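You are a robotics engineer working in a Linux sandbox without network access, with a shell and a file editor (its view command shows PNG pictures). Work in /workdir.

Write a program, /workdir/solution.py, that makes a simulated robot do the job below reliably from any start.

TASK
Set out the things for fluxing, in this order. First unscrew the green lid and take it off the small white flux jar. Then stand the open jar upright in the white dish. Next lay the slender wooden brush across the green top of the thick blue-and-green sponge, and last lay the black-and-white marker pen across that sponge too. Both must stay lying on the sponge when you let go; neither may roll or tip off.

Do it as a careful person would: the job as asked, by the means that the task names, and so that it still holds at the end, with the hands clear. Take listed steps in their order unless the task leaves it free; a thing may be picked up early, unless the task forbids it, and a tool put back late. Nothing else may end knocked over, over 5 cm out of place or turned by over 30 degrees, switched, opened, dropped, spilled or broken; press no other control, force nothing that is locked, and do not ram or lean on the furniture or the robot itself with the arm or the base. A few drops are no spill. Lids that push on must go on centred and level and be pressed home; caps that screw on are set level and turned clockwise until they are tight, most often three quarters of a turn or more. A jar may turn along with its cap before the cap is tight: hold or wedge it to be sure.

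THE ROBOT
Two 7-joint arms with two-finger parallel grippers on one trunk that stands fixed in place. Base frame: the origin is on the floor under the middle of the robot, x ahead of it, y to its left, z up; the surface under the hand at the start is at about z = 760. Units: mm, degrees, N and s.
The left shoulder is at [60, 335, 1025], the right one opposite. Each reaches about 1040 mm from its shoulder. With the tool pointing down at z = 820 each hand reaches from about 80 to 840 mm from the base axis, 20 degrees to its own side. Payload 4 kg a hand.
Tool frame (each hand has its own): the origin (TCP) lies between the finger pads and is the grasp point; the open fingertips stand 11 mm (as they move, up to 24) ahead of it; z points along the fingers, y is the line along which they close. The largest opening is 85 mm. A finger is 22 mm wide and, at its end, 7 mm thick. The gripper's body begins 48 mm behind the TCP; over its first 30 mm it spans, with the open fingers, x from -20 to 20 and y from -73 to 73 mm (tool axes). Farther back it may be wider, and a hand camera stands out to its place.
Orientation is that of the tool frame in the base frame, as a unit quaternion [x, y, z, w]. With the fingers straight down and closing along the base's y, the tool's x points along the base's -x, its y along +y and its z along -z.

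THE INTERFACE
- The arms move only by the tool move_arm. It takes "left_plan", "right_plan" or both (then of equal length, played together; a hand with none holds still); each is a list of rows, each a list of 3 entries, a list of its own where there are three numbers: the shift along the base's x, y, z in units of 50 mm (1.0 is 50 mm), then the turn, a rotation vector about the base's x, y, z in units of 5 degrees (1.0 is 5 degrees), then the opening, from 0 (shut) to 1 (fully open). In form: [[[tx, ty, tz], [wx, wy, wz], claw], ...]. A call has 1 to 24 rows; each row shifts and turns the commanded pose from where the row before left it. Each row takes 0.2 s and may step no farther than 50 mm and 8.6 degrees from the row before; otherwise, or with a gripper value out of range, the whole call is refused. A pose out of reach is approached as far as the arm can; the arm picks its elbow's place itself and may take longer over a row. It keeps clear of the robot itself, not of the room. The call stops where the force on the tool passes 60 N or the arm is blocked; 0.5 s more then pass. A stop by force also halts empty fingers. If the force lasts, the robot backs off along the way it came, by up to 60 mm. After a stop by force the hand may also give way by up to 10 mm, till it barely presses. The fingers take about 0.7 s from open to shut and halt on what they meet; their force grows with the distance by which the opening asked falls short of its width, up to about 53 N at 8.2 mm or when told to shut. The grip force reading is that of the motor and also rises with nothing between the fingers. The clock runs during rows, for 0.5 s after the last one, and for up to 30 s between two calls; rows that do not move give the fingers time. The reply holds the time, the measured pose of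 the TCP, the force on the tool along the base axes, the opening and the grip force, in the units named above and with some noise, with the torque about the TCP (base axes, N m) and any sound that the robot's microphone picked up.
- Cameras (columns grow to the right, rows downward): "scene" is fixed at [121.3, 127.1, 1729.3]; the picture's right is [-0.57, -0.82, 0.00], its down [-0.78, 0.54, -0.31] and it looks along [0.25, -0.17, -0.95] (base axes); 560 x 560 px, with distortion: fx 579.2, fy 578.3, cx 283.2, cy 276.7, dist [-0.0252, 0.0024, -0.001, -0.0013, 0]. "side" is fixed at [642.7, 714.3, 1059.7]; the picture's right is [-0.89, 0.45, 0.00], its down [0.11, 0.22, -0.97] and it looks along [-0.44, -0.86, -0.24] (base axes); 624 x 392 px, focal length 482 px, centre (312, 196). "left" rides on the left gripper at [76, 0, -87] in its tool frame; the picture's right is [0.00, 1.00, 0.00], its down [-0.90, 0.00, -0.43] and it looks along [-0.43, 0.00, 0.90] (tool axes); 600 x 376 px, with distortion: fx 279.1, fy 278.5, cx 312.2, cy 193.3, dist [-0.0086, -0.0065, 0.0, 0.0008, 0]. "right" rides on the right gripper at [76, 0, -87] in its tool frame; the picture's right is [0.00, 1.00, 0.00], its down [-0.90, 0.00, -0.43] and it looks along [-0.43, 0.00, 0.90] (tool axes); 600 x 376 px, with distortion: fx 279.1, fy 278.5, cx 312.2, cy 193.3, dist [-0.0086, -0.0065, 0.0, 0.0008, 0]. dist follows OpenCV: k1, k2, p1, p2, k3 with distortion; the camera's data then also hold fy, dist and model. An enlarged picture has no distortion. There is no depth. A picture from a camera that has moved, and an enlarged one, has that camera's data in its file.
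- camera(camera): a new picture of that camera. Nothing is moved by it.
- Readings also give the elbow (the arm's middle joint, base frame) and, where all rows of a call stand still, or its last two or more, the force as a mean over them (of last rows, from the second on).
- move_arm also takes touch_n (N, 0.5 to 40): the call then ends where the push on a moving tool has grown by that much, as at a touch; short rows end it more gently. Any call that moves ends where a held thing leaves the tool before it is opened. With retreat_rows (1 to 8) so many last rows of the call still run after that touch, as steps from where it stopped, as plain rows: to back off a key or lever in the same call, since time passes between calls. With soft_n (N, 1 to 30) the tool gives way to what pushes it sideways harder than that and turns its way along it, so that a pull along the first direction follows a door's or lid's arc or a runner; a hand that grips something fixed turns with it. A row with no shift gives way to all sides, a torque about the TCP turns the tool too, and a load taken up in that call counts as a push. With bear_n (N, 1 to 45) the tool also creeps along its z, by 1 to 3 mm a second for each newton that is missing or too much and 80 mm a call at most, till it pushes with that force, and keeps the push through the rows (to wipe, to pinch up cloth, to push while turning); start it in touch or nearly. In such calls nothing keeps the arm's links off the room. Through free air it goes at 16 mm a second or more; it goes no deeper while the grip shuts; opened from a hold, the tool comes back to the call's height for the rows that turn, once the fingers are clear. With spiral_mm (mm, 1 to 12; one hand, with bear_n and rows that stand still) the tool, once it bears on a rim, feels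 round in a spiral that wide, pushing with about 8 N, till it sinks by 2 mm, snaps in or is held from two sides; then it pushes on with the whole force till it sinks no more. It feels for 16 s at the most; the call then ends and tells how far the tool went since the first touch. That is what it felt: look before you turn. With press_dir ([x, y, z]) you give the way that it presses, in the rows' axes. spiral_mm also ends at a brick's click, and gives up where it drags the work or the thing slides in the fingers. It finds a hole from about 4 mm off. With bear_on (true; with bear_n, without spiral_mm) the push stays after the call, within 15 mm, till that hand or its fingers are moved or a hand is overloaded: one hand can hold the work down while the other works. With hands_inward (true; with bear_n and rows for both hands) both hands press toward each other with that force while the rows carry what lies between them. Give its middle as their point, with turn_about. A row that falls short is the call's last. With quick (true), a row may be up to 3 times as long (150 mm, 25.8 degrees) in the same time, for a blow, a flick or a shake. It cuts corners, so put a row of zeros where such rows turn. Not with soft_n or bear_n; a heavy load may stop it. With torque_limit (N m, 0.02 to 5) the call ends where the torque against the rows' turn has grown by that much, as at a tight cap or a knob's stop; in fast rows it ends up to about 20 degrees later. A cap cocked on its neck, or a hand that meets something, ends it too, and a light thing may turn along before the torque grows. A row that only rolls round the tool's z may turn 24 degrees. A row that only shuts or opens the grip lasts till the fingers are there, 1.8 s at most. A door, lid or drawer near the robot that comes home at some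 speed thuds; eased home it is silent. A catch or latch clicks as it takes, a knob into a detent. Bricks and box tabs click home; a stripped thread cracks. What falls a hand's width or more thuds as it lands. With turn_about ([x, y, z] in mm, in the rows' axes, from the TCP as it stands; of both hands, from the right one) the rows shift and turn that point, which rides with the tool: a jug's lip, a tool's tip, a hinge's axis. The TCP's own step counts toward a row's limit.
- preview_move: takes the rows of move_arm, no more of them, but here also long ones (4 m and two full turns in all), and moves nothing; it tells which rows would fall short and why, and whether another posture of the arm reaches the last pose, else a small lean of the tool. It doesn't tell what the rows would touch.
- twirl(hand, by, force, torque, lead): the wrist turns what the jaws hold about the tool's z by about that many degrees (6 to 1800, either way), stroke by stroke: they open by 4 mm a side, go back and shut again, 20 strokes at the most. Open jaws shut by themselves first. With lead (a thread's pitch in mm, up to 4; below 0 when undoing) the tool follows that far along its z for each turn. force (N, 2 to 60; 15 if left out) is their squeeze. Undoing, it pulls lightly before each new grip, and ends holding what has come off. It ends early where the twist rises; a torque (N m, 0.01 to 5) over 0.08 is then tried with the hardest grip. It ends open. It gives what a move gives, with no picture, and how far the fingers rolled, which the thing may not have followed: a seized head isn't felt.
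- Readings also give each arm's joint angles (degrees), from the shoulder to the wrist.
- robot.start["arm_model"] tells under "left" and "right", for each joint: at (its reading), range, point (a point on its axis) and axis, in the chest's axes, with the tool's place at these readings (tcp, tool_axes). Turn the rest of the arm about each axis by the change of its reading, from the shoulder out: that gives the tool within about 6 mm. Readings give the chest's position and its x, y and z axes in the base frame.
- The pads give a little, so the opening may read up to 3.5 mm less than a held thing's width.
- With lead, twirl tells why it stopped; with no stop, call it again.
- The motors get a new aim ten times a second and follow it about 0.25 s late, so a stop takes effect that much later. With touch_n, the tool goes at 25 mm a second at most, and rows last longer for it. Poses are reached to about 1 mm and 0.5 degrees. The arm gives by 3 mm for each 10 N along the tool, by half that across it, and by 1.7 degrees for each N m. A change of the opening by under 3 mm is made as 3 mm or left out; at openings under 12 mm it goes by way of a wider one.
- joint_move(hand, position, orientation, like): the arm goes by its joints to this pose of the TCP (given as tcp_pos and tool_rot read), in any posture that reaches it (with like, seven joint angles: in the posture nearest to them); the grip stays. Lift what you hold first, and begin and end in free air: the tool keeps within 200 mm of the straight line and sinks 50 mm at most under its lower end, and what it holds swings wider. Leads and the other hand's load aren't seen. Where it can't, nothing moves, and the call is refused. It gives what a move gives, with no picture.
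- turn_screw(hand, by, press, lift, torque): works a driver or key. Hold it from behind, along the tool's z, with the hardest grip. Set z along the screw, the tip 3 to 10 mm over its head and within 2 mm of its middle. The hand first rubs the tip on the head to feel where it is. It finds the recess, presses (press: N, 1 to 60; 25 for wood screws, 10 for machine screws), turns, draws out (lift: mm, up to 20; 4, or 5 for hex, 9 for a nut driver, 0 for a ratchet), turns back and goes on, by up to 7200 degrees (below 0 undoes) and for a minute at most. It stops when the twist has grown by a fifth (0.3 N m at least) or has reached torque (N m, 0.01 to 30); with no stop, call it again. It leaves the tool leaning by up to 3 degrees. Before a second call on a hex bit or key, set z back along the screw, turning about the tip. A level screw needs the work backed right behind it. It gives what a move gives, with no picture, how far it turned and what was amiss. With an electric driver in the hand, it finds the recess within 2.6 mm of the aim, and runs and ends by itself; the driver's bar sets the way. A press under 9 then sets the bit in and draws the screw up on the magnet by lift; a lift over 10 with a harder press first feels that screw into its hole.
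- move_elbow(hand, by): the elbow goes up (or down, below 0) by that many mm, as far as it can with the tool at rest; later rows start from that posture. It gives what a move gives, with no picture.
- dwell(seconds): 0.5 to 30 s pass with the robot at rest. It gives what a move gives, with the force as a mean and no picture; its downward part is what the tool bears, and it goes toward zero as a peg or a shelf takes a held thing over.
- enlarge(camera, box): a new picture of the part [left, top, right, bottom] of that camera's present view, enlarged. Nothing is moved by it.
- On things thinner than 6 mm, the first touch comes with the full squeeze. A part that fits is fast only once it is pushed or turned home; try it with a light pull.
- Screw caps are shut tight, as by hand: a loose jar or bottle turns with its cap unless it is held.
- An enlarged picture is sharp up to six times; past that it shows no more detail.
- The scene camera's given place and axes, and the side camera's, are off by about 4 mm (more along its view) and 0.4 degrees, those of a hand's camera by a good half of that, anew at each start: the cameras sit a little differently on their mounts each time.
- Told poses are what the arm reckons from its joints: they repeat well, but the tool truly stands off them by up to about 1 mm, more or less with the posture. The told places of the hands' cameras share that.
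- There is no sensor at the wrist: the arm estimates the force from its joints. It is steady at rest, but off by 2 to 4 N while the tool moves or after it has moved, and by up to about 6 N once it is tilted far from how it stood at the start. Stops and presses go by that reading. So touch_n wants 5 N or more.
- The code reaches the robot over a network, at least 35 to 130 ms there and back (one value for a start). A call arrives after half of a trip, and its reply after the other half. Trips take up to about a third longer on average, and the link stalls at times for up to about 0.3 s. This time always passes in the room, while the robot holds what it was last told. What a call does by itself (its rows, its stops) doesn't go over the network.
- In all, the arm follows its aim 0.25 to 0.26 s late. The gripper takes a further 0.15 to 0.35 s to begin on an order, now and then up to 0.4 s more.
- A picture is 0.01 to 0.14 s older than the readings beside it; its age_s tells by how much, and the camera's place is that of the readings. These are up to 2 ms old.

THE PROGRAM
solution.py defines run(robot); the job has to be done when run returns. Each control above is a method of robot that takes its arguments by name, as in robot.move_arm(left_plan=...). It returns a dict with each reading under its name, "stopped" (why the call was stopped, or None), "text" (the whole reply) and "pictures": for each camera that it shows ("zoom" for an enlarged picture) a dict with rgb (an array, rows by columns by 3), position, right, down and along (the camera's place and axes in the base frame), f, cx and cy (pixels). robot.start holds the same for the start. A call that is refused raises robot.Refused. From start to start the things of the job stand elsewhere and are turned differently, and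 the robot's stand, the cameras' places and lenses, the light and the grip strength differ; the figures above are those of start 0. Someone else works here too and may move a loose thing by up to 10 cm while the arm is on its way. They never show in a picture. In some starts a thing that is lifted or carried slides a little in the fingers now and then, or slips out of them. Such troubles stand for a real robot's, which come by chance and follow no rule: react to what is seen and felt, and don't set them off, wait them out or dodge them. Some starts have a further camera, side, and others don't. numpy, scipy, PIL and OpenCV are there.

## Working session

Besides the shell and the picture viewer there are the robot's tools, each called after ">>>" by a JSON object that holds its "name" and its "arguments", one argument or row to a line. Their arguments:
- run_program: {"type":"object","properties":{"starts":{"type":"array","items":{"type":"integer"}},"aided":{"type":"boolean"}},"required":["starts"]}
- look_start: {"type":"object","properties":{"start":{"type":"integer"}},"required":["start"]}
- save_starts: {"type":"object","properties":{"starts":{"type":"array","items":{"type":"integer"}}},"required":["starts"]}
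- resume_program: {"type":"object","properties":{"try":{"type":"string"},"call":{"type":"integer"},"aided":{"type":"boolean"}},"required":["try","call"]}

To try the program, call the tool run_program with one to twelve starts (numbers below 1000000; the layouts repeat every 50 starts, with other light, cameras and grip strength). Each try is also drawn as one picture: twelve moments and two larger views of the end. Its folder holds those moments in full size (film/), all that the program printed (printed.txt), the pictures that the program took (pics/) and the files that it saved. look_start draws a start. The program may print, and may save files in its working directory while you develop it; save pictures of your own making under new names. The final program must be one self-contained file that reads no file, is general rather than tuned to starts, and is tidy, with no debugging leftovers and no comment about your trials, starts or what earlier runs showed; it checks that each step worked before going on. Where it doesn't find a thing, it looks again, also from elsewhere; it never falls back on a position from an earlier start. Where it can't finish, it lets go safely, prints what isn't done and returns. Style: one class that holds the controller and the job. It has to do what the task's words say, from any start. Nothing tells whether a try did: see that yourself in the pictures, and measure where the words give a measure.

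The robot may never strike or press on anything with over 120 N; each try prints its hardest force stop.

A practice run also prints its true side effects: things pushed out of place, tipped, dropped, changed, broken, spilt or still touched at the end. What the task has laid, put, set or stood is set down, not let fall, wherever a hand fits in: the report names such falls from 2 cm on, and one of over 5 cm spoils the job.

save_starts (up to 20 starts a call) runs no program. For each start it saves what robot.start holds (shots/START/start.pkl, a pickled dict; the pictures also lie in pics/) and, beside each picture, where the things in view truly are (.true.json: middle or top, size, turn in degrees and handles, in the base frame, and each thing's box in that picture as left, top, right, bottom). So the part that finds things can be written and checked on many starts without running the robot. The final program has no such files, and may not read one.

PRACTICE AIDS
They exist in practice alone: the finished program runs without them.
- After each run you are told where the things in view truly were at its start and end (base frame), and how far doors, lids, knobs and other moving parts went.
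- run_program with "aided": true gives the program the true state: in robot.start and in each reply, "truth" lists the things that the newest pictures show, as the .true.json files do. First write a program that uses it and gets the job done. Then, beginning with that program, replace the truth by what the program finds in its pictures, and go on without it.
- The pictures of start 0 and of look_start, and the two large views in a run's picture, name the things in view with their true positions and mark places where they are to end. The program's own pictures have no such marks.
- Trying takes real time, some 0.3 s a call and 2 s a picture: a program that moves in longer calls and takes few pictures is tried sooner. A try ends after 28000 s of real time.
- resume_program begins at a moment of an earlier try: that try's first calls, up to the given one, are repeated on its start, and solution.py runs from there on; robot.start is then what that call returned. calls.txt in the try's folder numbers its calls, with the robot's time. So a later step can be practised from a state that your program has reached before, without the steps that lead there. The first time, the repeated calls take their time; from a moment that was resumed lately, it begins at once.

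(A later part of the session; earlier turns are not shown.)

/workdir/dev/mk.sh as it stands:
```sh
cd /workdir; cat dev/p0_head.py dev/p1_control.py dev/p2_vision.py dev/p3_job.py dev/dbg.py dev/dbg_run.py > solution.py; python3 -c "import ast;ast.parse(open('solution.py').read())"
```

```bash
cd /workdir; sh dev/mk.sh; cat dev/e7.py; cat dev/viz.py dev/sm.py dev/lg.sh dev/t1.py dev/data.py
```

```text
def run(robot):
    spy = Spy(robot); J = FluxingJob(spy); h = 'left'
    J.hands[h].claw = 0.0
    def jar():
        spy.camera(camera='left'); return spy.truth['jar'][0]
    for x, moving in CASES:
        J.reach(h, np.array([J.tcp(h)[0], 198, 838.5]))
        J.reach(h, np.array([x - moving * 20 + 1.5, 198, 838.5]), step=20)
        rows = [[[moving * 0.3, 0, 0], [0, 0, 0], 0.8]] * 4 + [[[0, 0, 0], [0, 0, 0], 0.8]] * 2
        J.now = spy.move_arm(left_plan=rows); J.hands[h].claw = 0.8; J.adopt(h)
        J.rise(h, 900); c, yaw, tilt = jar()
        print(x, moving, c, yaw, tilt)
        if tilt > 5: break
        J.grip(h, 64); J.reach(h, np.array([c[0] + 1.5, c[1], 900])); J.reach(h, np.array([c[0] + 1.5, c[1], c[2] + 33])); J.grip(h, 0); J.rise(h, 845)
    J.park(h)
    for c in ('scene', 'left'): spy.camera(camera=c)
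    print(spy.truth['jar'][1])
    spy.save()
import sys; sys.path.insert(0,'/workdir/dev')
from t1 import *
def outline(im,v,name,pose,col,k=1):
    t=THINGS[name]; P=J.project(v,J.placed(J.solid(t['stack'],t['at']),np.array(pose,float)))
    h=cv2.convexHull(((P+.5)*k).astype(np.float32)).astype(np.int32); cv2.polylines(im,[h],True,col,1,cv2.LINE_AA)
def load(run): return {int(d['tag'][1:]):d for d in pickle.load(open(f'/workdir/runs/{run}/data.pkl','rb'))}
def tpose(d,n):
    c,yaw=true(d['truth'],n if n!='open jar' else 'shut jar'); z=760
    if n in('brush','marker'): z=d['truth'][N[n]]['centre'][2]-(6 if n=='brush' else 9)
    return np.array([*c,z,yaw,0.])
def grid(ims,cols,out='/tmp/m.png'):
    H=max(i.shape[0] for i in ims); W=max(i.shape[1] for i in ims); rows=(len(ims)+cols-1)//cols
    o=np.zeros((rows*H,cols*W,3),np.uint8)
    for k,i in enumerate(ims): o[k//cols*H:k//cols*H+i.shape[0],k%cols*W:k%cols*W+i.shape[1]]=i
    cv2.imwrite(out,o[...,::-1])
def g3(m): return np.dstack([np.clip(m,0,1)*255]*3).astype(np.uint8)
import sys,re,glob,ast,numpy as np
for r in sys.argv[1:]:
  for f in sorted(glob.glob(f'/workdir/runs/{r}*/log.txt'),key=lambda f:int(f.split('start')[1].split('/')[0])):
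    T={}; out=[]; tcp={}; w={}; held={}; err={}; n=0; fn=''
    for l in open(f):
        m=re.match(r'(\d+) (\S+) ([LR]) t \S+ (\[.*?\]) F .* w (\S+)',l)
        if m:
            n=int(m[1]); fn=m[2]; h=m[3]; tcp[h]=np.array(eval(m[4])); w[h]=float(m[5])
            if 'STOP' in l and 'changed by' not in l: out.append(f'{n}:STOP {l.split("STOP")[1][28:70]}')
        m=re.match(r'\s+TRUE (\w+) (\[.*?\]) (\S+) (\S+)',l)
        if m:
            k=m[1]; p=np.array(eval(m[2])); old=T.get(k); T[k]=p
            near=[h for h in tcp if np.linalg.norm((tcp[h]-p)[:2])<25 and tcp[h][2]-p[2]<45]
            if old is not None and not near and np.linalg.norm(p-old)>8: out.append(f'{n}:{k} moved {(p-old).round().astype(int).tolist()} in {fn[:34]}')
            if near and p[2]>803 and k!='lid' or near and k=='lid' and p[2]>815:
                d=p-tcp[near[0]]; held.setdefault(k,[]).append(f'{np.hypot(*d[:2]):.0f}/{d[2]:.0f}/{m[4]}')
        m=re.match(r'\s+SEEN ([a-z ]+) (\[.*?\])',l)
        if m and prev.startswith('  PRINT sight'):
            k=m[1].split()[-1]; p=np.array(eval(m[2])); t=T.get(k)
            if t is not None:
                e=np.linalg.norm((p[:2]-t[:2])+(5.8*np.array([-np.sin(np.radians(p[3])),np.cos(np.radians(p[3]))]) if k=='brush' else 0)); err[m[1]]=max(err.get(m[1],0),round(e,1))
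        if 'Setback' in l or 'pull' in l or 'holder' in l and 'PRINT' in l or 'Traceback' in l: out.append(l.strip()[6:50])
        prev=l
    print(f.split('/')[3],'|','; '.join(out)); print('     held',{k:' '.join(dict.fromkeys(v)) for k,v in held.items()},'err',{k:float(v) for k,v in err.items()})
# usage: lg.sh run pattern [n]
sed -n "/$2/,\$p" /workdir/runs/$1/log.txt | grep -v "camera {" | sed 's/<lay<<lambda>//; s/move<reach<//; s/<<genexpr>//; s/<<lambda>//; s/ F \[[^]]*, \([^],]*\)\]/ Fz \1/; s/, 0.0\]$/]/' | cut -c1-170 | head -${3:-1000}
import sys,time; sys.path.insert(0,'/workdir/dev')
from data import *
exec(open('/workdir/dev/p0_head.py').read()+open('/workdir/dev/p1_control.py').read()+open('/workdir/dev/p2_vision.py').read())
J=FluxingJob.__new__(FluxingJob)
N={'shut jar':'flux jar','dish':'weighing dish','sponge':'bench sponge','brush':'flux brush','marker':'marker pen'}
def true(T,n):
    t=T[N[n]]; c=np.array(t['centre'][:2],float); yaw=t.get('yaw',0)
    if n=='sponge':
        k=np.array(t['corners'])[:,:2]; e=max([k[1]-k[0],k[2]-k[1]],key=np.linalg.norm); yaw=np.degrees(np.arctan2(e[1],e[0]))
    if n=='brush': c=c+5.8*J.unit(yaw-90)[:2]
    return c,yaw
if __name__=='__main__':
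    D=list(shots())
    for s in(1,2): D+=pickle.load(open(f'/workdir/runs/007_start{s}/data.pkl','rb'))
    R={n:[] for n in N}; t0=time.time()
    for i,d in enumerate(D):
        v=J.read_colours(d['pic'])
        for n in N:
            c,yaw=true(d['truth'],n)
            for f in J.search(v,n):
                e=f.pose[:2]-c; m=360 if n in('brush','marker') else 180
                R[n].append((i,d['tag'],d['cam'],e,(f.pose[3]-yaw+m/2)%m-m/2,f.score,f.clear,f.pose))
    print('time per view',(time.time()-t0)/len(D))
    pickle.dump(R,open('/workdir/dev/R.pkl','wb'))
    np.set_printoptions(precision=2,suppress=True,linewidth=200)
    for n in N:
        good=[r for r in R[n] if np.linalg.norm(r[3])<(45 if n=='marker' else 25)]; bad=sorted([r for r in R[n] if np.linalg.norm(r[3])>=(45 if n=='marker' else 25)],key=lambda r:-r[5])
        print(n,len(good),'score',np.percentile([r[5] for r in good],[0,10,25,50,100]),'clear',np.percentile([r[6] for r in good],[0,10,50]))
        for cam in('scene','hand'):
            g=[r for r in good if (r[2]=='scene')==(cam=='scene') and r[5]>0.55]
            E=np.array([r[3] for r in g]); print('   ',cam,len(g),'mean',E.mean(0),'sd',E.std(0),'max',abs(E).max(0),'yaw',np.percentile([abs(r[4]) for r in g],[50,90,100]))
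        print('    false',[(r[1],r[2],r[3].round().tolist(),round(float(r[5]),2),round(float(r[6]),2)) for r in bad[:6]])
import pickle, json, glob, numpy as np
def shots(rng=range(20),cams=('scene','left','right')):
    for s in rng:
        st=pickle.load(open(f'/workdir/shots/{s}/start.pkl','rb')); T={}
        for f in glob.glob(f'/workdir/shots/{s}/pics/*.true.json'):
            for t in json.load(open(f))['things']: T.setdefault(t['name'],t)
        j=T['flux jar']['centre']
        T.setdefault('flux jar lid',{'centre':[j[0],j[1],800],'yaw':90}); T.setdefault('weighing dish',{'centre':[j[0]+120,j[1],770],'yaw':90})
        for c in cams:
            yield dict(tag=f's{s}',cam=c,pic=st['pictures'][c],truth=T,read=st)
def proj(p,X):
    d=np.array(X,float)-p['position']; z=d@p['along']; x=d@p['right']/z; y=d@p['down']/z
    k=p.get('dist',[0]*5); r=x*x+y*y; g=1+k[0]*r+k[1]*r*r
    return p['cx']+p['f']*x*g,p['cy']+p.get('fy',p['f'])*y*g
```

>>> {"name": "run_program", "arguments": {
  "starts": [11,12,13,14,15,16,17,18,19,2],
  "aided": true
}}

```text
start 11: the program ran to its end; ended at 191 s after 135 calls; force stops 0; side effects: none; picture: runs/014_start11/film.png
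truly, at the start (base frame, mm): flux jar middle [450.0, 150.0, 781.0], turned 90.0 degrees; white weighing dish top [570.0, 150.0, 762.0], turned 90.0 degrees; flux brush middle [559.0, -50.0, 766.0], turned 90.0 degrees; bench sponge middle [618.0, -316.0, 776.0]; marker pen middle [485.0, -98.0, 769.0], turned 81.0 degrees; flux jar lid middle [450.0, 150.0, 800.0], turned 90.0 degrees; weighing dish middle [570.0, 150.0, 770.0], turned 90.0 degrees; inspection stamp middle [725.0, -220.0, 788.0], turned 100.0 degrees; potentiometer shaft middle [772.0, 98.0, 780.0], turned to 150.0 degrees (shut 0.0, open 300.0); potentiometer shaft middle [767.0, 83.0, 780.0], turned to 150.0 degrees (shut 0.0, open 300.0); potentiometer shaft middle [783.0, 110.0, 780.0], turned to 150.0 degrees (shut 0.0, open 300.0); potentiometer shaft middle [784.0, 225.0, 778.0], turned to 150.0 degrees (shut 0.0, open 300.0); wired potentiometer middle [776.0, 97.0, 769.0], turned 158.0 degrees; wired potentiometer middle [771.0, 82.0, 769.0], turned 165.0 degrees; potentiometer shaft middle [798.0, 120.0, 780.0], turned to 150.0 degrees (shut 0.0, open 300.0); wired potentiometer middle [786.0, 108.0, 769.0], turned 151.0 degrees
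truly, at the end (base frame, mm): flux jar middle [570.0, 149.0, 785.0], turned 89.0 degrees; white weighing dish top [570.0, 150.0, 762.0], turned 90.0 degrees; flux brush middle [620.0, -335.0, 798.0], turned 28.0 degrees; bench sponge middle [618.0, -316.0, 776.0]; marker pen middle [610.0, -313.0, 800.0], turned 27.0 degrees; weighing dish middle [570.0, 150.0, 770.0], turned 90.0 degrees
truly, parts that move: potentiometer shaft turns from 0 (shut) to 300 (open) degrees: 150 at the start, 150 to 150 on the way, 150 at the end; potentiometer shaft turns from 0 (shut) to 300 (open) degrees: 150 at the start, 150 to 150 on the way, 150 at the end; potentiometer shaft turns from 0 (shut) to 300 (open) degrees: 150 at the start, 150 to 150 on the way, 150 at the end; potentiometer shaft turns from 0 (shut) to 300 (open) degrees: 150 at the start, 150 to 150 on the way, 150 at the end; potentiometer shaft turns from 0 (shut) to 300 (open) degrees: 150 at the start, 150 to 150 on the way, 150 at the end; lead wire turns from 0 (shut) to 100 (open) degrees: -0.1 at the start, -0.1 to 0.1 on the way, -0.1 at the end; lead wire turns from 0 (shut) to 100 (open) degrees: -0.1 at the start, -0.1 to -0.1 on the way, -0.1 at the end; lead wire turns from 0 (shut) to 100 (open) degrees: 0.1 at the start, 0.1 to 0.1 on the way, 0.1 at the end
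All done.

start 12: the program ran to its end; ended at 188 s after 136 calls; force stops 0; side effects: none; picture: runs/014_start12/film.png
truly, at the start (base frame, mm): flux jar middle [350.0, 250.0, 781.0], turned 90.0 degrees; white weighing dish top [470.0, 250.0, 762.0], turned 90.0 degrees; flux brush middle [459.0, 50.0, 766.0], turned 90.0 degrees; bench sponge middle [353.0, -356.0, 776.0]; marker pen middle [322.0, -56.0, 769.0], turned -26.0 degrees; inspection stamp middle [625.0, -120.0, 788.0], turned 100.0 degrees; clean filter cassette middle [675.0, -250.0, 766.0], turned 90.0 degrees; flux jar lid middle [350.0, 250.0, 800.0], turned 90.0 degrees; weighing dish middle [470.0, 250.0, 770.0], turned 90.0 degrees; batch card middle [710.0, -140.0, 760.0], turned 93.0 degrees; potentiometer shaft middle [667.0, 183.0, 780.0], turned to 150.0 degrees (shut 0.0, open 300.0); potentiometer shaft middle [672.0, 198.0, 780.0], turned to 150.0 degrees (shut 0.0, open 300.0); potentiometer shaft middle [683.0, 210.0, 780.0], turned to 150.0 degrees (shut 0.0, open 300.0); ink pad middle [710.0, -385.0, 765.0], turned -180.0 degrees; wired potentiometer middle [671.0, 182.0, 769.0], turned 165.0 degrees; wired potentiometer middle [675.0, 197.0, 769.0], turned 158.0 degrees
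truly, at the end (base frame, mm): flux jar middle [471.0, 249.0, 785.0], turned 86.0 degrees; white weighing dish top [470.0, 250.0, 762.0], turned 90.0 degrees; flux brush middle [364.0, -366.0, 798.0], turned 80.0 degrees; bench sponge middle [353.0, -356.0, 776.0]; marker pen middle [334.0, -348.0, 801.0], turned -99.0 degrees; weighing dish middle [470.0, 250.0, 770.0], turned 90.0 degrees; flux jar lid middle [357.0, 151.0, 766.0], turned 17.0 degrees; potentiometer shaft middle [684.0, 325.0, 778.0], turned to 150.0 degrees (shut 0.0, open 300.0); bagged potentiometer middle [690.0, 357.0, 769.0], turned 5.0 degrees; potentiometer shaft middle [698.0, 341.0, 778.0], turned to 150.0 degrees (shut 0.0, open 300.0); bagged potentiometer middle [688.0, 325.0, 766.0], turned 178.0 degrees; bagged potentiometer middle [703.0, 381.0, 766.0], turned -3.0 degrees; bagged potentiometer middle [711.0, 399.0, 768.0], turned -70.0 degrees; bagged potentiometer middle [701.0, 342.0, 766.0], turned -161.0 degrees; ink pad middle [710.0, -385.0, 765.0], turned -180.0 degrees; bagged potentiometer middle [718.0, 420.0, 766.0], turned -37.0 degrees
truly, parts that move: potentiometer shaft turns from 0 (shut) to 300 (open) degrees: 150 at the start, 150 to 150 on the way, 150 at the end; potentiometer shaft turns from 0 (shut) to 300 (open) degrees: 150 at the start, 150 to 150 on the way, 150 at the end; potentiometer shaft turns from 0 (shut) to 300 (open) degrees: 150 at the start, 150 to 150 on the way, 150 at the end; potentiometer shaft turns from 0 (shut) to 300 (open) degrees: 150 at the start, 150 to 150 on the way, 150 at the end; potentiometer shaft turns from 0 (shut) to 300 (open) degrees: 150 at the start, 150 to 150 on the way, 150 at the end; potentiometer shaft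 turns from 0 (shut) to 300 (open) degrees: 150 at the start, 150 to 150 on the way, 150 at the end; lead wire turns from 0 (shut) to 100 (open) degrees: -0.1 at the start, -0.1 to -0.1 on the way, -0.1 at the end; lead wire turns from 0 (shut) to 100 (open) degrees: -0.1 at the start, -0.1 to -0.1 on the way, -0.1 at the end
All done.

start 13: the program ran to its end; ended at 215 s after 141 calls; force stops 0; side effects: none; picture: runs/014_start13/film.png
truly, at the start (base frame, mm): flux jar middle [400.0, 150.0, 781.0], turned 90.0 degrees; white weighing dish top [520.0, 150.0, 762.0], turned 90.0 degrees; flux brush middle [509.0, -50.0, 766.0], turned 90.0 degrees; bench sponge middle [523.0, -454.0, 776.0]; marker pen middle [362.0, -69.0, 769.0], turned -39.0 degrees; flux jar lid middle [400.0, 150.0, 800.0], turned 90.0 degrees; inspection stamp middle [675.0, -220.0, 788.0], turned 100.0 degrees; clean filter cassette middle [725.0, -350.0, 766.0], turned 90.0 degrees; weighing dish middle [520.0, 150.0, 770.0], turned 90.0 degrees; ink pad middle [760.0, -485.0, 765.0], turned -180.0 degrees; batch card middle [760.0, -240.0, 760.0], turned 93.0 degrees; potentiometer shaft middle [717.0, 83.0, 780.0], turned to 150.0 degrees (shut 0.0, open 300.0); potentiometer shaft middle [722.0, 98.0, 780.0], turned to 150.0 degrees (shut 0.0, open 300.0); potentiometer shaft middle [733.0, 110.0, 780.0], turned to 150.0 degrees (shut 0.0, open 300.0); wired potentiometer middle [721.0, 82.0, 769.0], turned 165.0 degrees; wired potentiometer middle [726.0, 97.0, 769.0], turned 158.0 degrees
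truly, at the end (base frame, mm): flux jar middle [521.0, 152.0, 785.0], turned 91.0 degrees; white weighing dish top [520.0, 150.0, 762.0], turned 90.0 degrees; flux brush middle [510.0, -466.0, 798.0], turned -13.0 degrees; bench sponge middle [523.0, -454.0, 776.0]; marker pen middle [523.0, -440.0, 801.0], turned -13.0 degrees; weighing dish middle [520.0, 150.0, 770.0], turned 90.0 degrees; inspection stamp middle [675.0, -220.0, 788.0], turned 100.0 degrees; clean filter cassette middle [725.0, -350.0, 766.0], turned 90.0 degrees
truly, parts that move: potentiometer shaft turns from 0 (shut) to 300 (open) degrees: 150 at the start, 150 to 150 on the way, 150 at the end; potentiometer shaft turns from 0 (shut) to 300 (open) degrees: 150 at the start, 150 to 150 on the way, 150 at the end; potentiometer shaft turns from 0 (shut) to 300 (open) degrees: 150 at the start, 150 to 150 on the way, 150 at the end; extractor fan turns from 0 (shut) to 360 (open) degrees: -0 at the start, -0 to -0 on the way, -0 at the end; lead wire turns from 0 (shut) to 100 (open) degrees: -0.1 at the start, -0.1 to -0.1 on the way, -0.1 at the end; lead wire turns from 0 (shut) to 100 (open) degrees: -0.1 at the start, -0.1 to -0.1 on the way, -0.1 at the end; lead wire turns from 0 (shut) to 100 (open) degrees: 0.1 at the start, 0.1 to 0.1 on the way, 0.1 at the end
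Setback: the open jar is no longer where it was
All done.

start 14: the program ran to its end; ended at 181 s after 129 calls; force stops 0; side effects: none; picture: runs/014_start14/film.png
truly, at the start (base frame, mm): flux jar middle [400.0, 200.0, 781.0], turned 90.0 degrees; white weighing dish top [520.0, 200.0, 762.0], turned 90.0 degrees; flux brush middle [509.0, 0.0, 766.0], turned 90.0 degrees; bench sponge middle [496.0, -394.0, 776.0]; marker pen middle [386.0, -10.0, 769.0], turned -145.0 degrees; flux jar lid middle [400.0, 200.0, 800.0], turned 90.0 degrees; weighing dish middle [520.0, 200.0, 770.0], turned 90.0 degrees; inspection stamp middle [675.0, -170.0, 788.0], turned 100.0 degrees; clean filter cassette middle [725.0, -300.0, 766.0], turned 90.0 degrees; potentiometer shaft middle [717.0, 133.0, 780.0], turned to 150.0 degrees (shut 0.0, open 300.0); potentiometer shaft middle [722.0, 148.0, 780.0], turned to 150.0 degrees (shut 0.0, open 300.0); wired potentiometer middle [721.0, 132.0, 769.0], turned 165.0 degrees; potentiometer shaft middle [733.0, 160.0, 780.0], turned to 150.0 degrees (shut 0.0, open 300.0); wired potentiometer middle [725.0, 147.0, 769.0], turned 158.0 degrees; wired potentiometer middle [736.0, 158.0, 769.0], turned 151.0 degrees; potentiometer shaft middle [748.0, 170.0, 780.0], turned to 150.0 degrees (shut 0.0, open 300.0)
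truly, at the end (base frame, mm): flux jar middle [521.0, 198.0, 785.0], turned 89.0 degrees; white weighing dish top [520.0, 200.0, 762.0], turned 90.0 degrees; flux brush middle [496.0, -416.0, 798.0], turned 10.0 degrees; bench sponge middle [496.0, -394.0, 776.0]; marker pen middle [504.0, -382.0, 801.0], turned -168.0 degrees; weighing dish middle [520.0, 200.0, 770.0], turned 90.0 degrees; flux jar lid middle [408.0, 101.0, 766.0], turned 17.0 degrees
truly, parts that move: potentiometer shaft turns from 0 (shut) to 300 (open) degrees: 150 at the start, 150 to 150 on the way, 150 at the end; potentiometer shaft turns from 0 (shut) to 300 (open) degrees: 150 at the start, 150 to 150 on the way, 150 at the end; potentiometer shaft turns from 0 (shut) to 300 (open) degrees: 150 at the start, 150 to 150 on the way, 150 at the end; potentiometer shaft turns from 0 (shut) to 300 (open) degrees: 150 at the start, 150 to 150 on the way, 150 at the end; lead wire turns from 0 (shut) to 100 (open) degrees: -0.1 at the start, -0.1 to -0.1 on the way, -0.1 at the end; lead wire turns from 0 (shut) to 100 (open) degrees: -0.1 at the start, -0.1 to -0.1 on the way, -0.1 at the end; lead wire turns from 0 (shut) to 100 (open) degrees: -0.4 at the start, -0.4 to -0.4 on the way, -0.4 at the end; lead plug turns from 0 (shut) to 100 (open) degrees: -0 at the start, -0 to -0 on the way, -0 at the end
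All done.

start 15: the program ran to its end; ended at 195 s after 136 calls; force stops 0; side effects: none; picture: runs/014_start15/film.png
truly, at the start (base frame, mm): flux jar middle [350.0, 250.0, 781.0], turned 90.0 degrees; white weighing dish top [470.0, 250.0, 762.0], turned 90.0 degrees; flux brush middle [459.0, 50.0, 766.0], turned 90.0 degrees; bench sponge middle [361.0, -103.0, 776.0]; marker pen middle [369.0, 125.0, 769.0], turned 81.0 degrees; flux jar lid middle [350.0, 250.0, 800.0], turned 90.0 degrees; weighing dish middle [470.0, 250.0, 770.0], turned 90.0 degrees; bagged potentiometer middle [688.0, 325.0, 766.0], turned 178.0 degrees; wired potentiometer middle [675.0, 197.0, 769.0], turned 158.0 degrees; wired potentiometer middle [671.0, 182.0, 769.0], turned 165.0 degrees; bagged potentiometer middle [690.0, 357.0, 769.0], turned 5.0 degrees; wired potentiometer middle [686.0, 208.0, 769.0], turned 151.0 degrees; inspection stamp middle [625.0, -120.0, 788.0], turned 100.0 degrees; bagged potentiometer middle [701.0, 342.0, 766.0], turned -161.0 degrees; potentiometer shaft middle [705.0, 313.0, 764.0], turned to 150.0 degrees (shut 0.0, open 300.0); potentiometer shaft middle [707.0, 381.0, 778.0], turned to 150.0 degrees (shut 0.0, open 300.0)
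truly, at the end (base frame, mm): flux jar middle [470.0, 247.0, 785.0], turned 87.0 degrees; white weighing dish top [470.0, 250.0, 762.0], turned 90.0 degrees; flux brush middle [371.0, -116.0, 798.0], turned 65.0 degrees; bench sponge middle [361.0, -103.0, 776.0]; marker pen middle [345.0, -101.0, 801.0], turned 65.0 degrees; weighing dish middle [470.0, 250.0, 770.0], turned 90.0 degrees; flux jar lid middle [312.0, 156.0, 766.0], turned 15.0 degrees; potentiometer shaft middle [684.0, 325.0, 778.0], turned to 150.0 degrees (shut 0.0, open 300.0); bagged potentiometer middle [690.0, 357.0, 769.0], turned 5.0 degrees; potentiometer shaft middle [698.0, 341.0, 778.0], turned to 150.0 degrees (shut 0.0, open 300.0); bagged potentiometer middle [688.0, 325.0, 766.0], turned 178.0 degrees; bagged potentiometer middle [703.0, 381.0, 766.0], turned -3.0 degrees; bagged potentiometer middle [711.0, 399.0, 768.0], turned -70.0 degrees; bagged potentiometer middle [701.0, 342.0, 766.0], turned -161.0 degrees; ink pad middle [710.0, -385.0, 765.0], turned -180.0 degrees; bagged potentiometer middle [718.0, 420.0, 766.0], turned -37.0 degrees
truly, parts that move: potentiometer shaft turns from 0 (shut) to 300 (open) degrees: 150 at the start, 150 to 150 on the way, 150 at the end; potentiometer shaft turns from 0 (shut) to 300 (open) degrees: 150 at the start, 150 to 150 on the way, 150 at the end; potentiometer shaft turns from 0 (shut) to 300 (open) degrees: 150 at the start, 150 to 150 on the way, 150 at the end; potentiometer shaft turns from 0 (shut) to 300 (open) degrees: 150 at the start, 150 to 150 on the way, 150 at the end; potentiometer shaft turns from 0 (shut) to 300 (open) degrees: 150 at the start, 150 to 150 on the way, 150 at the end; potentiometer shaft turns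 from 0 (shut) to 300 (open) degrees: 150 at the start, 150 to 150 on the way, 150 at the end; potentiometer shaft turns from 0 (shut) to 300 (open) degrees: 150 at the start, 150 to 150 on the way, 150 at the end; potentiometer shaft turns from 0 (shut) to 300 (open) degrees: 150 at the start, 150 to 150 on the way, 150 at the end
All done.

start 16: the program ran to its end; ended at 186 s after 138 calls; force stops 0; side effects: none; picture: runs/014_start16/film.png
truly, at the start (base frame, mm): flux jar middle [400.0, 150.0, 781.0], turned 90.0 degrees; white weighing dish top [520.0, 150.0, 762.0], turned 90.0 degrees; flux brush middle [509.0, -50.0, 766.0], turned 90.0 degrees; bench sponge middle [544.0, -360.0, 776.0]; marker pen middle [348.0, -218.0, 769.0], turned -131.0 degrees; flux jar lid middle [400.0, 150.0, 800.0], turned 90.0 degrees; weighing dish middle [520.0, 150.0, 770.0], turned 90.0 degrees; inspection stamp middle [675.0, -220.0, 788.0], turned 100.0 degrees; clean filter cassette middle [725.0, -350.0, 766.0], turned 90.0 degrees; potentiometer shaft middle [717.0, 83.0, 780.0], turned to 150.0 degrees (shut 0.0, open 300.0); potentiometer shaft middle [722.0, 98.0, 780.0], turned to 150.0 degrees (shut 0.0, open 300.0); wired potentiometer middle [721.0, 82.0, 769.0], turned 165.0 degrees; potentiometer shaft middle [733.0, 110.0, 780.0], turned to 150.0 degrees (shut 0.0, open 300.0); wired potentiometer middle [726.0, 97.0, 769.0], turned 158.0 degrees; batch card middle [760.0, -240.0, 760.0], turned 93.0 degrees; wired potentiometer middle [736.0, 108.0, 769.0], turned 151.0 degrees
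truly, at the end (base frame, mm): flux jar middle [521.0, 152.0, 785.0], turned 93.0 degrees; white weighing dish top [520.0, 150.0, 762.0], turned 90.0 degrees; flux brush middle [534.0, -376.0, 798.0], turned -4.0 degrees; bench sponge middle [544.0, -360.0, 776.0]; marker pen middle [554.0, -347.0, 801.0], turned 176.0 degrees; weighing dish middle [520.0, 150.0, 770.0], turned 90.0 degrees; inspection stamp middle [675.0, -220.0, 788.0], turned 100.0 degrees; clean filter cassette middle [725.0, -350.0, 766.0], turned 90.0 degrees
truly, parts that move: potentiometer shaft turns from 0 (shut) to 300 (open) degrees: 150 at the start, 150 to 150 on the way, 150 at the end; potentiometer shaft turns from 0 (shut) to 300 (open) degrees: 150 at the start, 150 to 150 on the way, 150 at the end; potentiometer shaft turns from 0 (shut) to 300 (open) degrees: 150 at the start, 150 to 150 on the way, 150 at the end; extractor fan turns from 0 (shut) to 360 (open) degrees: -0 at the start, -0 to -0 on the way, -0 at the end; lead wire turns from 0 (shut) to 100 (open) degrees: -0.1 at the start, -0.1 to -0.1 on the way, -0.1 at the end; lead wire turns from 0 (shut) to 100 (open) degrees: 0.1 at the start, 0.1 to 0.1 on the way, 0.1 at the end; lead wire turns from 0 (shut) to 100 (open) degrees: -0.1 at the start, -0.1 to -0.1 on the way, -0.1 at the end
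Setback: something slipped out of the right hand
All done.

start 17: the program ran to its end; ended at 217 s after 151 calls; force stops 0; side effects: none; picture: runs/014_start17/film.png
truly, at the start (base frame, mm): flux jar middle [400.0, 200.0, 781.0], turned 90.0 degrees; white weighing dish top [520.0, 200.0, 762.0], turned 90.0 degrees; flux brush middle [509.0, 0.0, 766.0], turned 90.0 degrees; bench sponge middle [534.0, -148.0, 776.0]; marker pen middle [384.0, -158.0, 769.0], turned -141.0 degrees; flux jar lid middle [400.0, 200.0, 800.0], turned 90.0 degrees; weighing dish middle [520.0, 200.0, 770.0], turned 90.0 degrees; potentiometer shaft middle [734.0, 275.0, 778.0], turned to 150.0 degrees (shut 0.0, open 300.0); potentiometer shaft middle [722.0, 148.0, 780.0], turned to 150.0 degrees (shut 0.0, open 300.0); potentiometer shaft middle [717.0, 133.0, 780.0], turned to 150.0 degrees (shut 0.0, open 300.0); potentiometer shaft middle [733.0, 160.0, 780.0], turned to 150.0 degrees (shut 0.0, open 300.0); bagged potentiometer middle [738.0, 275.0, 766.0], turned 178.0 degrees; bagged potentiometer middle [740.0, 307.0, 769.0], turned 5.0 degrees; wired potentiometer middle [725.0, 147.0, 769.0], turned 158.0 degrees; potentiometer shaft middle [748.0, 170.0, 780.0], turned to 150.0 degrees (shut 0.0, open 300.0); wired potentiometer middle [721.0, 132.0, 769.0], turned 165.0 degrees
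truly, at the end (base frame, mm): flux jar middle [519.0, 200.0, 785.0], turned 89.0 degrees; white weighing dish top [520.0, 200.0, 762.0], turned 90.0 degrees; flux brush middle [541.0, -164.0, 798.0], turned 56.0 degrees; bench sponge middle [534.0, -148.0, 776.0]; marker pen middle [523.0, -129.0, 800.0], turned -124.0 degrees; weighing dish middle [520.0, 200.0, 770.0], turned 90.0 degrees; flux jar lid middle [417.0, 95.0, 766.0], turned 74.0 degrees
truly, parts that move: potentiometer shaft turns from 0 (shut) to 300 (open) degrees: 150 at the start, 150 to 150 on the way, 150 at the end; potentiometer shaft turns from 0 (shut) to 300 (open) degrees: 150 at the start, 150 to 150 on the way, 150 at the end; potentiometer shaft turns from 0 (shut) to 300 (open) degrees: 150 at the start, 150 to 150 on the way, 150 at the end; potentiometer shaft turns from 0 (shut) to 300 (open) degrees: 150 at the start, 150 to 150 on the way, 150 at the end; potentiometer shaft turns from 0 (shut) to 300 (open) degrees: 150 at the start, 150 to 150 on the way, 150 at the end; lead wire turns from 0 (shut) to 100 (open) degrees: -0.1 at the start, -0.1 to -0.1 on the way, -0.1 at the end; lead wire turns from 0 (shut) to 100 (open) degrees: -0.1 at the start, -0.1 to -0.1 on the way, -0.1 at the end; lead wire turns from 0 (shut) to 100 (open) degrees: 0.1 at the start, 0.1 to 0.1 on the way, 0.1 at the end
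Setback: something slipped out of the right hand
Setback: something slipped out of the left hand
All done.

start 18: the program ran to its end; ended at 198 s after 140 calls; force stops 0; side effects: none; picture: runs/014_start18/film.png
truly, at the start (base frame, mm): flux jar middle [400.0, 250.0, 781.0], turned 90.0 degrees; white weighing dish top [520.0, 250.0, 762.0], turned 90.0 degrees; flux brush middle [509.0, 50.0, 766.0], turned 90.0 degrees; bench sponge middle [450.0, -239.0, 776.0]; marker pen middle [536.0, -116.0, 769.0], turned 8.0 degrees; flux jar lid middle [400.0, 250.0, 800.0], turned 90.0 degrees; weighing dish middle [520.0, 250.0, 770.0], turned 90.0 degrees; inspection stamp middle [675.0, -120.0, 788.0], turned 100.0 degrees; clean filter cassette middle [725.0, -250.0, 766.0], turned 90.0 degrees; potentiometer shaft middle [717.0, 183.0, 780.0], turned to 150.0 degrees (shut 0.0, open 300.0); potentiometer shaft middle [722.0, 198.0, 780.0], turned to 150.0 degrees (shut 0.0, open 300.0); batch card middle [760.0, -140.0, 760.0], turned 93.0 degrees; potentiometer shaft middle [733.0, 210.0, 780.0], turned to 150.0 degrees (shut 0.0, open 300.0); wired potentiometer middle [721.0, 182.0, 769.0], turned 165.0 degrees; wired potentiometer middle [725.0, 197.0, 769.0], turned 158.0 degrees; wired potentiometer middle [736.0, 208.0, 769.0], turned 151.0 degrees
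truly, at the end (base frame, mm): flux jar middle [521.0, 249.0, 785.0], turned 88.0 degrees; white weighing dish top [520.0, 250.0, 762.0], turned 90.0 degrees; flux brush middle [434.0, -241.0, 798.0], turned -50.0 degrees; bench sponge middle [450.0, -239.0, 776.0]; marker pen middle [461.0, -224.0, 801.0], turned -50.0 degrees; weighing dish middle [520.0, 250.0, 770.0], turned 90.0 degrees; flux jar lid middle [398.0, 151.0, 766.0], turned 17.0 degrees; bagged potentiometer middle [740.0, 357.0, 769.0], turned 5.0 degrees
truly, parts that move: potentiometer shaft turns from 0 (shut) to 300 (open) degrees: 150 at the start, 150 to 150 on the way, 150 at the end; potentiometer shaft turns from 0 (shut) to 300 (open) degrees: 150 at the start, 150 to 150 on the way, 150 at the end; potentiometer shaft turns from 0 (shut) to 300 (open) degrees: 150 at the start, 150 to 150 on the way, 150 at the end; potentiometer shaft turns from 0 (shut) to 300 (open) degrees: 150 at the start, 150 to 150 on the way, 150 at the end; lead wire turns from 0 (shut) to 100 (open) degrees: -0.1 at the start, -0.1 to -0.1 on the way, -0.1 at the end; potentiometer shaft turns from 0 (shut) to 300 (open) degrees: 150 at the start, 150 to 150 on the way, 150 at the end
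All done.

start 19: the program ran to its end; ended at 181 s after 132 calls; force stops 0; side effects: none; picture: runs/014_start19/film.png
truly, at the start (base frame, mm): flux jar middle [350.0, 200.0, 781.0], turned 90.0 degrees; white weighing dish top [470.0, 200.0, 762.0], turned 90.0 degrees; flux brush middle [459.0, 0.0, 766.0], turned 90.0 degrees; bench sponge middle [341.0, -146.0, 776.0]; marker pen middle [358.0, -26.0, 769.0], turned -6.0 degrees; inspection stamp middle [625.0, -170.0, 788.0], turned 100.0 degrees; clean filter cassette middle [675.0, -300.0, 766.0], turned 90.0 degrees; flux jar lid middle [350.0, 200.0, 800.0], turned 90.0 degrees; batch card middle [710.0, -190.0, 760.0], turned 93.0 degrees; weighing dish middle [470.0, 200.0, 770.0], turned 90.0 degrees; potentiometer shaft middle [672.0, 148.0, 780.0], turned to 150.0 degrees (shut 0.0, open 300.0); potentiometer shaft middle [667.0, 133.0, 780.0], turned to 150.0 degrees (shut 0.0, open 300.0); potentiometer shaft middle [683.0, 160.0, 780.0], turned to 150.0 degrees (shut 0.0, open 300.0); potentiometer shaft middle [698.0, 170.0, 780.0], turned to 150.0 degrees (shut 0.0, open 300.0); bagged potentiometer middle [688.0, 275.0, 766.0], turned 178.0 degrees; wired potentiometer middle [675.0, 147.0, 769.0], turned 158.0 degrees
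truly, at the end (base frame, mm): flux jar middle [471.0, 201.0, 785.0], turned 90.0 degrees; white weighing dish top [470.0, 200.0, 762.0], turned 90.0 degrees; flux brush middle [354.0, -158.0, 798.0], turned 77.0 degrees; bench sponge middle [341.0, -146.0, 776.0]; marker pen middle [327.0, -149.0, 801.0], turned 77.0 degrees; weighing dish middle [470.0, 200.0, 770.0], turned 90.0 degrees; clean filter cassette middle [675.0, -300.0, 766.0], turned 90.0 degrees; extractor fan middle [689.0, 670.0, 860.0], turned to -0.0 degrees (shut 0.0, open 360.0); ink pad middle [710.0, -435.0, 765.0], turned -180.0 degrees; potentiometer shaft middle [707.0, 331.0, 778.0], turned to 150.0 degrees (shut 0.0, open 300.0); bagged potentiometer middle [690.0, 307.0, 769.0], turned 5.0 degrees; potentiometer shaft middle [684.0, 275.0, 778.0], turned to 150.0 degrees (shut 0.0, open 300.0); potentiometer shaft middle [721.0, 367.0, 778.0], turned to 150.0 degrees (shut 0.0, open 300.0); potentiometer shaft middle [698.0, 291.0, 778.0], turned to 150.0 degrees (shut 0.0, open 300.0); bagged potentiometer middle [703.0, 331.0, 766.0], turned -3.0 degrees; bagged potentiometer middle [711.0, 349.0, 768.0], turned -70.0 degrees
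truly, parts that move: potentiometer shaft turns from 0 (shut) to 300 (open) degrees: 150 at the start, 150 to 150 on the way, 150 at the end; potentiometer shaft turns from 0 (shut) to 300 (open) degrees: 150 at the start, 150 to 150 on the way, 150 at the end; potentiometer shaft turns from 0 (shut) to 300 (open) degrees: 150 at the start, 150 to 150 on the way, 150 at the end; potentiometer shaft turns from 0 (shut) to 300 (open) degrees: 150 at the start, 150 to 150 on the way, 150 at the end; extractor fan turns from 0 (shut) to 360 (open) degrees: -0 at the start, -0 to -0 on the way, -0 at the end; potentiometer shaft turns from 0 (shut) to 300 (open) degrees: 150 at the start, 150 to 150 on the way, 150 at the end; potentiometer shaft turns from 0 (shut) to 300 (open) degrees: 150 at the start, 150 to 150 on the way, 150 at the end; potentiometer shaft turns from 0 (shut) to 300 (open) degrees: 150 at the start, 150 to 150 on the way, 150 at the end
All done.

start 2: the program ran to its end; ended at 220 s after 152 calls; force stops 0; side effects: none; picture: runs/014_start2/film.png
truly, at the start (base frame, mm): flux jar middle [350.0, 200.0, 781.0], turned 90.0 degrees; white weighing dish top [470.0, 200.0, 762.0], turned 90.0 degrees; flux brush middle [459.0, 0.0, 766.0], turned 90.0 degrees; bench sponge middle [390.0, -418.0, 776.0]; marker pen middle [333.0, -128.0, 769.0], turned -115.0 degrees; flux jar lid middle [350.0, 200.0, 800.0], turned 90.0 degrees; weighing dish middle [470.0, 200.0, 770.0], turned 90.0 degrees; inspection stamp middle [625.0, -170.0, 788.0], turned 100.0 degrees; potentiometer shaft middle [667.0, 133.0, 780.0], turned to 150.0 degrees (shut 0.0, open 300.0); potentiometer shaft middle [672.0, 148.0, 780.0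], turned to 150.0 degrees (shut 0.0, open 300.0); wired potentiometer middle [671.0, 132.0, 769.0], turned 165.0 degrees; potentiometer shaft middle [683.0, 160.0, 780.0], turned to 150.0 degrees (shut 0.0, open 300.0); wired potentiometer middle [675.0, 147.0, 769.0], turned 158.0 degrees; clean filter cassette middle [675.0, -300.0, 766.0], turned 90.0 degrees; wired potentiometer middle [686.0, 158.0, 769.0], turned 151.0 degrees; potentiometer shaft middle [698.0, 170.0, 780.0], turned to 150.0 degrees (shut 0.0, open 300.0)
truly, at the end (base frame, mm): flux jar middle [471.0, 201.0, 785.0], turned 85.0 degrees; white weighing dish top [470.0, 200.0, 762.0], turned 90.0 degrees; flux brush middle [378.0, -428.0, 798.0], turned -23.0 degrees; bench sponge middle [390.0, -418.0, 776.0]; marker pen middle [406.0, -408.0, 801.0], turned 157.0 degrees; weighing dish middle [470.0, 200.0, 770.0], turned 90.0 degrees; clean filter cassette middle [675.0, -300.0, 766.0], turned 90.0 degrees; extractor fan middle [689.0, 670.0, 860.0], turned to -0.0 degrees (shut 0.0, open 360.0); ink pad middle [710.0, -435.0, 765.0], turned -180.0 degrees; potentiometer shaft middle [707.0, 331.0, 778.0], turned to 150.0 degrees (shut 0.0, open 300.0); bagged potentiometer middle [690.0, 307.0, 769.0], turned 5.0 degrees; potentiometer shaft middle [684.0, 275.0, 778.0], turned to 150.0 degrees (shut 0.0, open 300.0); potentiometer shaft middle [698.0, 291.0, 778.0], turned to 150.0 degrees (shut 0.0, open 300.0); bagged potentiometer middle [703.0, 331.0, 766.0], turned -3.0 degrees; bagged potentiometer middle [711.0, 349.0, 768.0], turned -70.0 degrees; bagged potentiometer middle [722.0, 392.0, 768.0], turned 30.0 degrees
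truly, parts that move: potentiometer shaft turns from 0 (shut) to 300 (open) degrees: 150 at the start, 150 to 150 on the way, 150 at the end; potentiometer shaft turns from 0 (shut) to 300 (open) degrees: 150 at the start, 150 to 150 on the way, 150 at the end; potentiometer shaft turns from 0 (shut) to 300 (open) degrees: 150 at the start, 150 to 150 on the way, 150 at the end; potentiometer shaft turns from 0 (shut) to 300 (open) degrees: 150 at the start, 150 to 150 on the way, 150 at the end; extractor fan turns from 0 (shut) to 360 (open) degrees: -0 at the start, -0 to -0 on the way, -0 at the end; potentiometer shaft turns from 0 (shut) to 300 (open) degrees: 150 at the start, 150 to 150 on the way, 150 at the end; potentiometer shaft turns from 0 (shut) to 300 (open) degrees: 150 at the start, 150 to 150 on the way, 150 at the end; potentiometer shaft turns from 0 (shut) to 300 (open) degrees: 150 at the start, 150 to 150 on the way, 150 at the end
Setback: something slipped out of the right hand
All done.
```

```bash
cd /workdir/dev; python3 sm.py 014; for s in 16 17 2; do echo == $s; grep -n -B6 -A8 "left the tool" ../runs/014_start$s/log.txt | grep -v "camera {" | cut -c1-190; done
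```

```text
014_start2 | holder -95.0 8.011744207250672; pull 4 4.2000000000000455; 91:STOP d): the held thing left the tool; the comm; 91:brush moved [-17, -74, -49] in move<reach<close_in<lay; Setback: something slipped out of the right 
     held {'lid': '13/42/0 7/-18/0', 'jar': '2/-33/0 2/-32/0', 'brush': '12/-21/91 11/-21/90 12/-20/90', 'marker': '2/-17/1 2/-18/1'} err {'shut jar': 2.0, 'open jar': 2.2, 'dish': 1.6, 'brush': 2.8, 'sponge': 3.3, 'marker': 3.4}
014_start11 | holder -80.0 14.64710454682041; pull 4 4.5
     held {'lid': '9/40/0 9/-19/0', 'jar': '3/-33/1 3/-33/0', 'brush': '10/-20/90 9/-20/90', 'marker': '2/-18/2'} err {'shut jar': 3.6, 'open jar': 3.0, 'dish': 3.8, 'brush': 1.9, 'sponge': 3.3, 'marker': 5.6}
014_start12 | holder -85.0 16.05359186182028; pull 4 4.2000000000000455; 58:jar moved [-24, 80, 0] in move<reach<close_in<stand_jar
     held {'lid': '11/40/0 6/-19/0', 'jar': '0/-32/0 1/-33/0', 'brush': '12/-20/91 12/-21/91 13/-20/91', 'marker': '1/-17/10 2/-18/10'} err {'shut jar': 5.4, 'open jar': 2.1, 'dish': 2.2, 'brush': 6.0, 'sponge': 4.3, 'marker': 4.5}
014_start13 | holder -85.0 12.789358852599777; pull 4 5.5; 58:jar moved [-49, -39, 0] in move<reach<close_in<stand_jar; Setback: the open jar is no longer where it 
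     held {'lid': '13/40/0 10/-19/0', 'jar': '2/-32/0 3/-33/1 2/-33/0 3/-33/0', 'brush': '7/-21/90 7/-20/90', 'marker': '6/-16/5'} err {'shut jar': 3.9, 'open jar': 3.3, 'dish': 2.4, 'brush': 4.9, 'sponge': 5.9, 'marker': 9.7}
014_start14 | holder -85.0 13.189209279887608; pull 4 4.600000000000023
     held {'lid': '11/41/0 7/-19/0', 'jar': '2/-32/1 1/-32/1 2/-33/1', 'brush': '8/-21/90 9/-21/90', 'marker': '4/-18/0 4/-18/1 3/-17/0'} err {'shut jar': 2.9, 'open jar': 1.6, 'dish': 1.8, 'brush': 3.4, 'sponge': 6.2, 'marker': 4.4}
014_start15 | holder -85.0 16.02259230886778; pull 4 4.7000000000000455; 58:jar moved [7, 64, 0] in move<reach<close_in<stand_jar
     held {'lid': '10/42/0 10/-19/0', 'jar': '1/-34/0', 'brush': '7/-20/90 8/-20/90', 'marker': '2/-17/1 2/-18/1'} err {'shut jar': 3.8, 'open jar': 4.3, 'dish': 3.0, 'brush': 2.3, 'sponge': 2.2, 'marker': 5.0}
014_start16 | holder -85.0 12.713958836172816; pull 4 4.899999999999977; 43:STOP d): the held thing left the tool; the comm; 43:lid moved [8, -87, -55] in move<set_lid_down<open_jar<<genexp; Setback: something slipped out of the right ; 58:jar moved [8, 52, -1] in move<reach<close_in<stand_jar
     held {'lid': '10/42/0', 'jar': '0/-33/0 1/-33/0', 'brush': '10/-21/90 11/-22/90 11/-21/90', 'marker': '3/-18/0 2/-18/0'} err {'shut jar': 3.4, 'open jar': 2.6, 'dish': 1.6, 'brush': 2.3, 'sponge': 3.6, 'marker': 3.7}
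014_start17 | holder -80.0 15.663636121473633; pull 4 3.300000000000068; pull 5 4.2999999999999545; 50:STOP d): the held thing left the tool; the comm; Setback: something slipped out of the right ; 71:STOP ): the held thing left the tool; the comma; Setback: something slipped out of the left h
     held {'lid': '7/40/0 10/-18/1', 'jar': '3/-32/0 2/-32/0', 'brush': '10/-20/91 10/-21/90 9/-21/90', 'marker': '4/-16/1 5/-17/1'} err {'shut jar': 5.7, 'open jar': 2.7, 'dish': 1.9, 'brush': 1.5, 'sponge': 1.3, 'marker': 2.5}
014_start18 | holder -90.0 7.318817104318937; pull 4 4.899999999999977; 110:marker moved [-17, 84, -1] in move<reach<close_in<lay; 112:marker moved [3, 8, 1] in move<rise<close_in<lay
     held {'lid': '12/42/0 7/-18/0', 'jar': '1/-32/0 2/-32/0', 'brush': '13/-20/89 12/-20/89', 'marker': '1/-17/162 2/-17/162'} err {'shut jar': 2.6, 'open jar': 2.6, 'dish': 2.1, 'brush': 3.4, 'sponge': 2.1, 'marker': 3.7}
014_start19 | holder -90.0 8.860110675741588; pull 4 5.300000000000068; 106:marker moved [62, -7, 0] in move<reach<close_in<lay
     held {'lid': '12/40/0 9/-18/0', 'jar': '1/-32/0 1/-33/0', 'brush': '10/-22/90 9/-22/89', 'marker': '1/-17/1 2/-17/1 2/-16/1'} err {'shut jar': 0.9, 'open jar': 1.1, 'dish': 2.0, 'brush': 0.4, 'sponge': 0.7, 'marker': 4.2}
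== 16
65-      TRUE lid [403.0, 150.0, 804.0] 52.0 0
66-41 move<unscrew<open_jar<<genexpr> R t 75.0 [408.2, 144.8, 827.1] F [0.2, 1.2, -3.3] w 46.8 J [78, 12, 50, 74]  
67-      TRUE lid [404.0, 150.0, 809.0] 52.0 0
68-  PRINT pull 4 4.899999999999977
69-42 move<unscrew<open_jar<<genexpr> R t 76.8 [408.6, 145.2, 838.9] F [-2.3, 3.2, -2.8] w 46.8 J [77, 11, 52, 74]  
70-      TRUE lid [404.0, 151.0, 821.0] 52.0 0
71:43 move<set_lid_down<open_jar<<genexpr> R t 78.5 [414.5, 43.6, 835.2] F [0.5, 2.0, 0.0] w 35.6 J [105, 4, 26, 55] STOP stopped in row 5 (right hand): the held thing left the tool; the com
72-      TRUE lid [412.0, 64.0, 766.0] 12.0 0
73-  PRINT Setback: something slipped out of the right hand
75-45 grip<release<let_go R t 80.0 [414.3, 43.6, 835.0] F [0.4, 1.9, 0.0] w 48.1 J [105, 4, 26, 55]  
77-47 grip<release<let_go L t 81.3 [401.8, 160.7, 779.4] F [-2.7, 0.9, -1.9] w 67.6 J [123, -63, 38, 175]  
78-48 move<rise<park<survey L t 83.4 [401.4, 160.2, 920.7] F [-1.6, 0.9, -1.8] w 67.6 J [127, -52, 40, 148]  
79-49 park<survey L t 90.0 [399.7, 430.1, 1049.9] F [1.0, -0.2, -0.8] w 67.6 J [119, -15, 48, 34]  
== 17
83-      TRUE lid [398.0, 198.0, 808.0] 112.0 0
84-  PRINT pull 5 4.2999999999999545
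85-48 move<unscrew<open_jar<<genexpr> R t 91.2 [405.0, 191.3, 838.4] F [-1.4, 1.0, -1.2] w 47.1 J [66, 13, 59, 75]  
86-      TRUE lid [397.0, 199.0, 820.0] 112.0 0
87-49 move<set_lid_down<open_jar<<genexpr> R t 93.1 [418.3, 89.0, 834.3] F [0.3, 0.6, 0.8] w 47.1 J [96, 7, 32, 54]  
88-      TRUE lid [416.0, 99.0, 816.0] 81.0 1
89:50 move<set_lid_down<open_jar<<genexpr> R t 95.0 [418.3, 89.2, 802.5] F [-1.4, 1.1, 1.3] w 0.0 J [97, 8, 29, 55] STOP stopped in row 3 (right hand): the held thing left the tool; the comm
90-      TRUE lid [417.0, 95.0, 766.0] 74.0 0
91-  PRINT Setback: something slipped out of the right hand
93-52 grip<release<let_go R t 96.4 [418.2, 89.2, 802.5] F [-1.4, 1.1, 1.2] w 14.8 J [97, 8, 29, 55]  
95-54 grip<release<let_go L t 97.8 [398.3, 205.3, 779.7] F [0.0, 1.2, -0.7] w 66.9 J [124, -47, 28, 164]  
96-55 move<rise<park<survey L t 100.1 [398.2, 205.1, 920.8] F [-0.1, -0.8, -1.0] w 66.9 J [128, -44, 37, 142]  
97-56 park<survey L t 106.4 [400.2, 430.1, 1050.3] F [0.0, -2.5, 0.2] w 66.9 J [119, -14, 48, 33]  
--
112-  PRINT sight open jar 0.69 0.03 0.75
113-      SEEN open jar [401.9, 200.2, 760.0, 0.0, 0.0]
114-67 move<reach<close_in<stand_jar L t 120.1 [401.9, 200.5, 832.1] F [0.9, -0.3, 0.7] w 63.5 J [118, 15, 36, -36]  
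115-68 move<feel<stand_jar<<genexpr> L t 121.9 [401.4, 200.3, 813.8] F [1.7, 0.2, 3.0] w 63.5 J [119, 17, 32, -37]  
116-69 grip<stand_jar<<genexpr> L t 123.9 [401.4, 200.4, 814.0] F [1.4, -0.1, 2.9] w 41.4 J [120, 16, 32, -37]  
118:71 move<rise<close_in<stand_jar L t 125.2 [401.4, 200.7, 843.4] F [-0.2, 0.9, -0.1] w 30.8 J [118, 14, 37, -35] STOP stopped in row 2 (left hand): the held thing left the tool; the comma
119-      TRUE jar [398.0, 201.0, 781.0] 89.0 0
120-  PRINT Setback: something slipped out of the left hand
122-73 grip<release<let_go L t 127.3 [401.4, 200.7, 843.4] F [-0.2, 1.0, -0.1] w 43.3 J [118, 14, 37, -35]  
123-74 move<rise<park<survey L t 128.7 [401.2, 200.4, 920.4] F [2.7, -1.0, 0.5] w 43.3 J [112, 9, 51, -30]  
124-75 park<survey L t 132.7 [400.0, 430.6, 1050.6] F [0.0, -1.2, -1.5] w 43.3 J [119, -15, 48, 34]  
== 2
143-87 grip<lay<<lambda><<genexpr> R t 145.7 [465.1, 10.0, 787.1] F [1.6, 0.4, 1.6] w 6.7 J [87, 20, 48, 35]  
144-      TRUE brush [459.0, 0.0, 766.0] 90.0 91
146-89 move<rise<lay<<lambda> R t 147.1 [464.6, 10.2, 835.6] F [1.5, -0.4, -1.1] w 6.7 J [85, 18, 54, 36]  
147-      TRUE brush [459.0, 0.0, 815.0] 90.0 91
149:91 move<reach<close_in<lay R t 148.8 [440.4, -130.4, 835.1] F [0.4, 1.2, 1.5] w 0.0 J [106, 10, 42, 18] STOP stopped in row 6 (right hand): the held thing left the tool; the commanded po
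150-      TRUE brush [442.0, -74.0, 766.0] 71.0 90
151-  PRINT Setback: something slipped out of the right hand
153-93 grip<release<let_go R t 150.2 [440.1, -130.4, 835.5] F [0.7, 0.8, 1.0] w 14.7 J [106, 10, 42, 18]  
154-94 move<rise<park<survey R t 151.8 [440.0, -129.9, 920.6] F [1.4, 0.1, -1.2] w 14.7 J [100, 8, 56, 20]  
155-95 park<survey R t 154.4 [399.4, -430.2, 1050.3] F [1.9, 0.4, 0.1] w 14.7 J [119, -14, 47, 33]  
```

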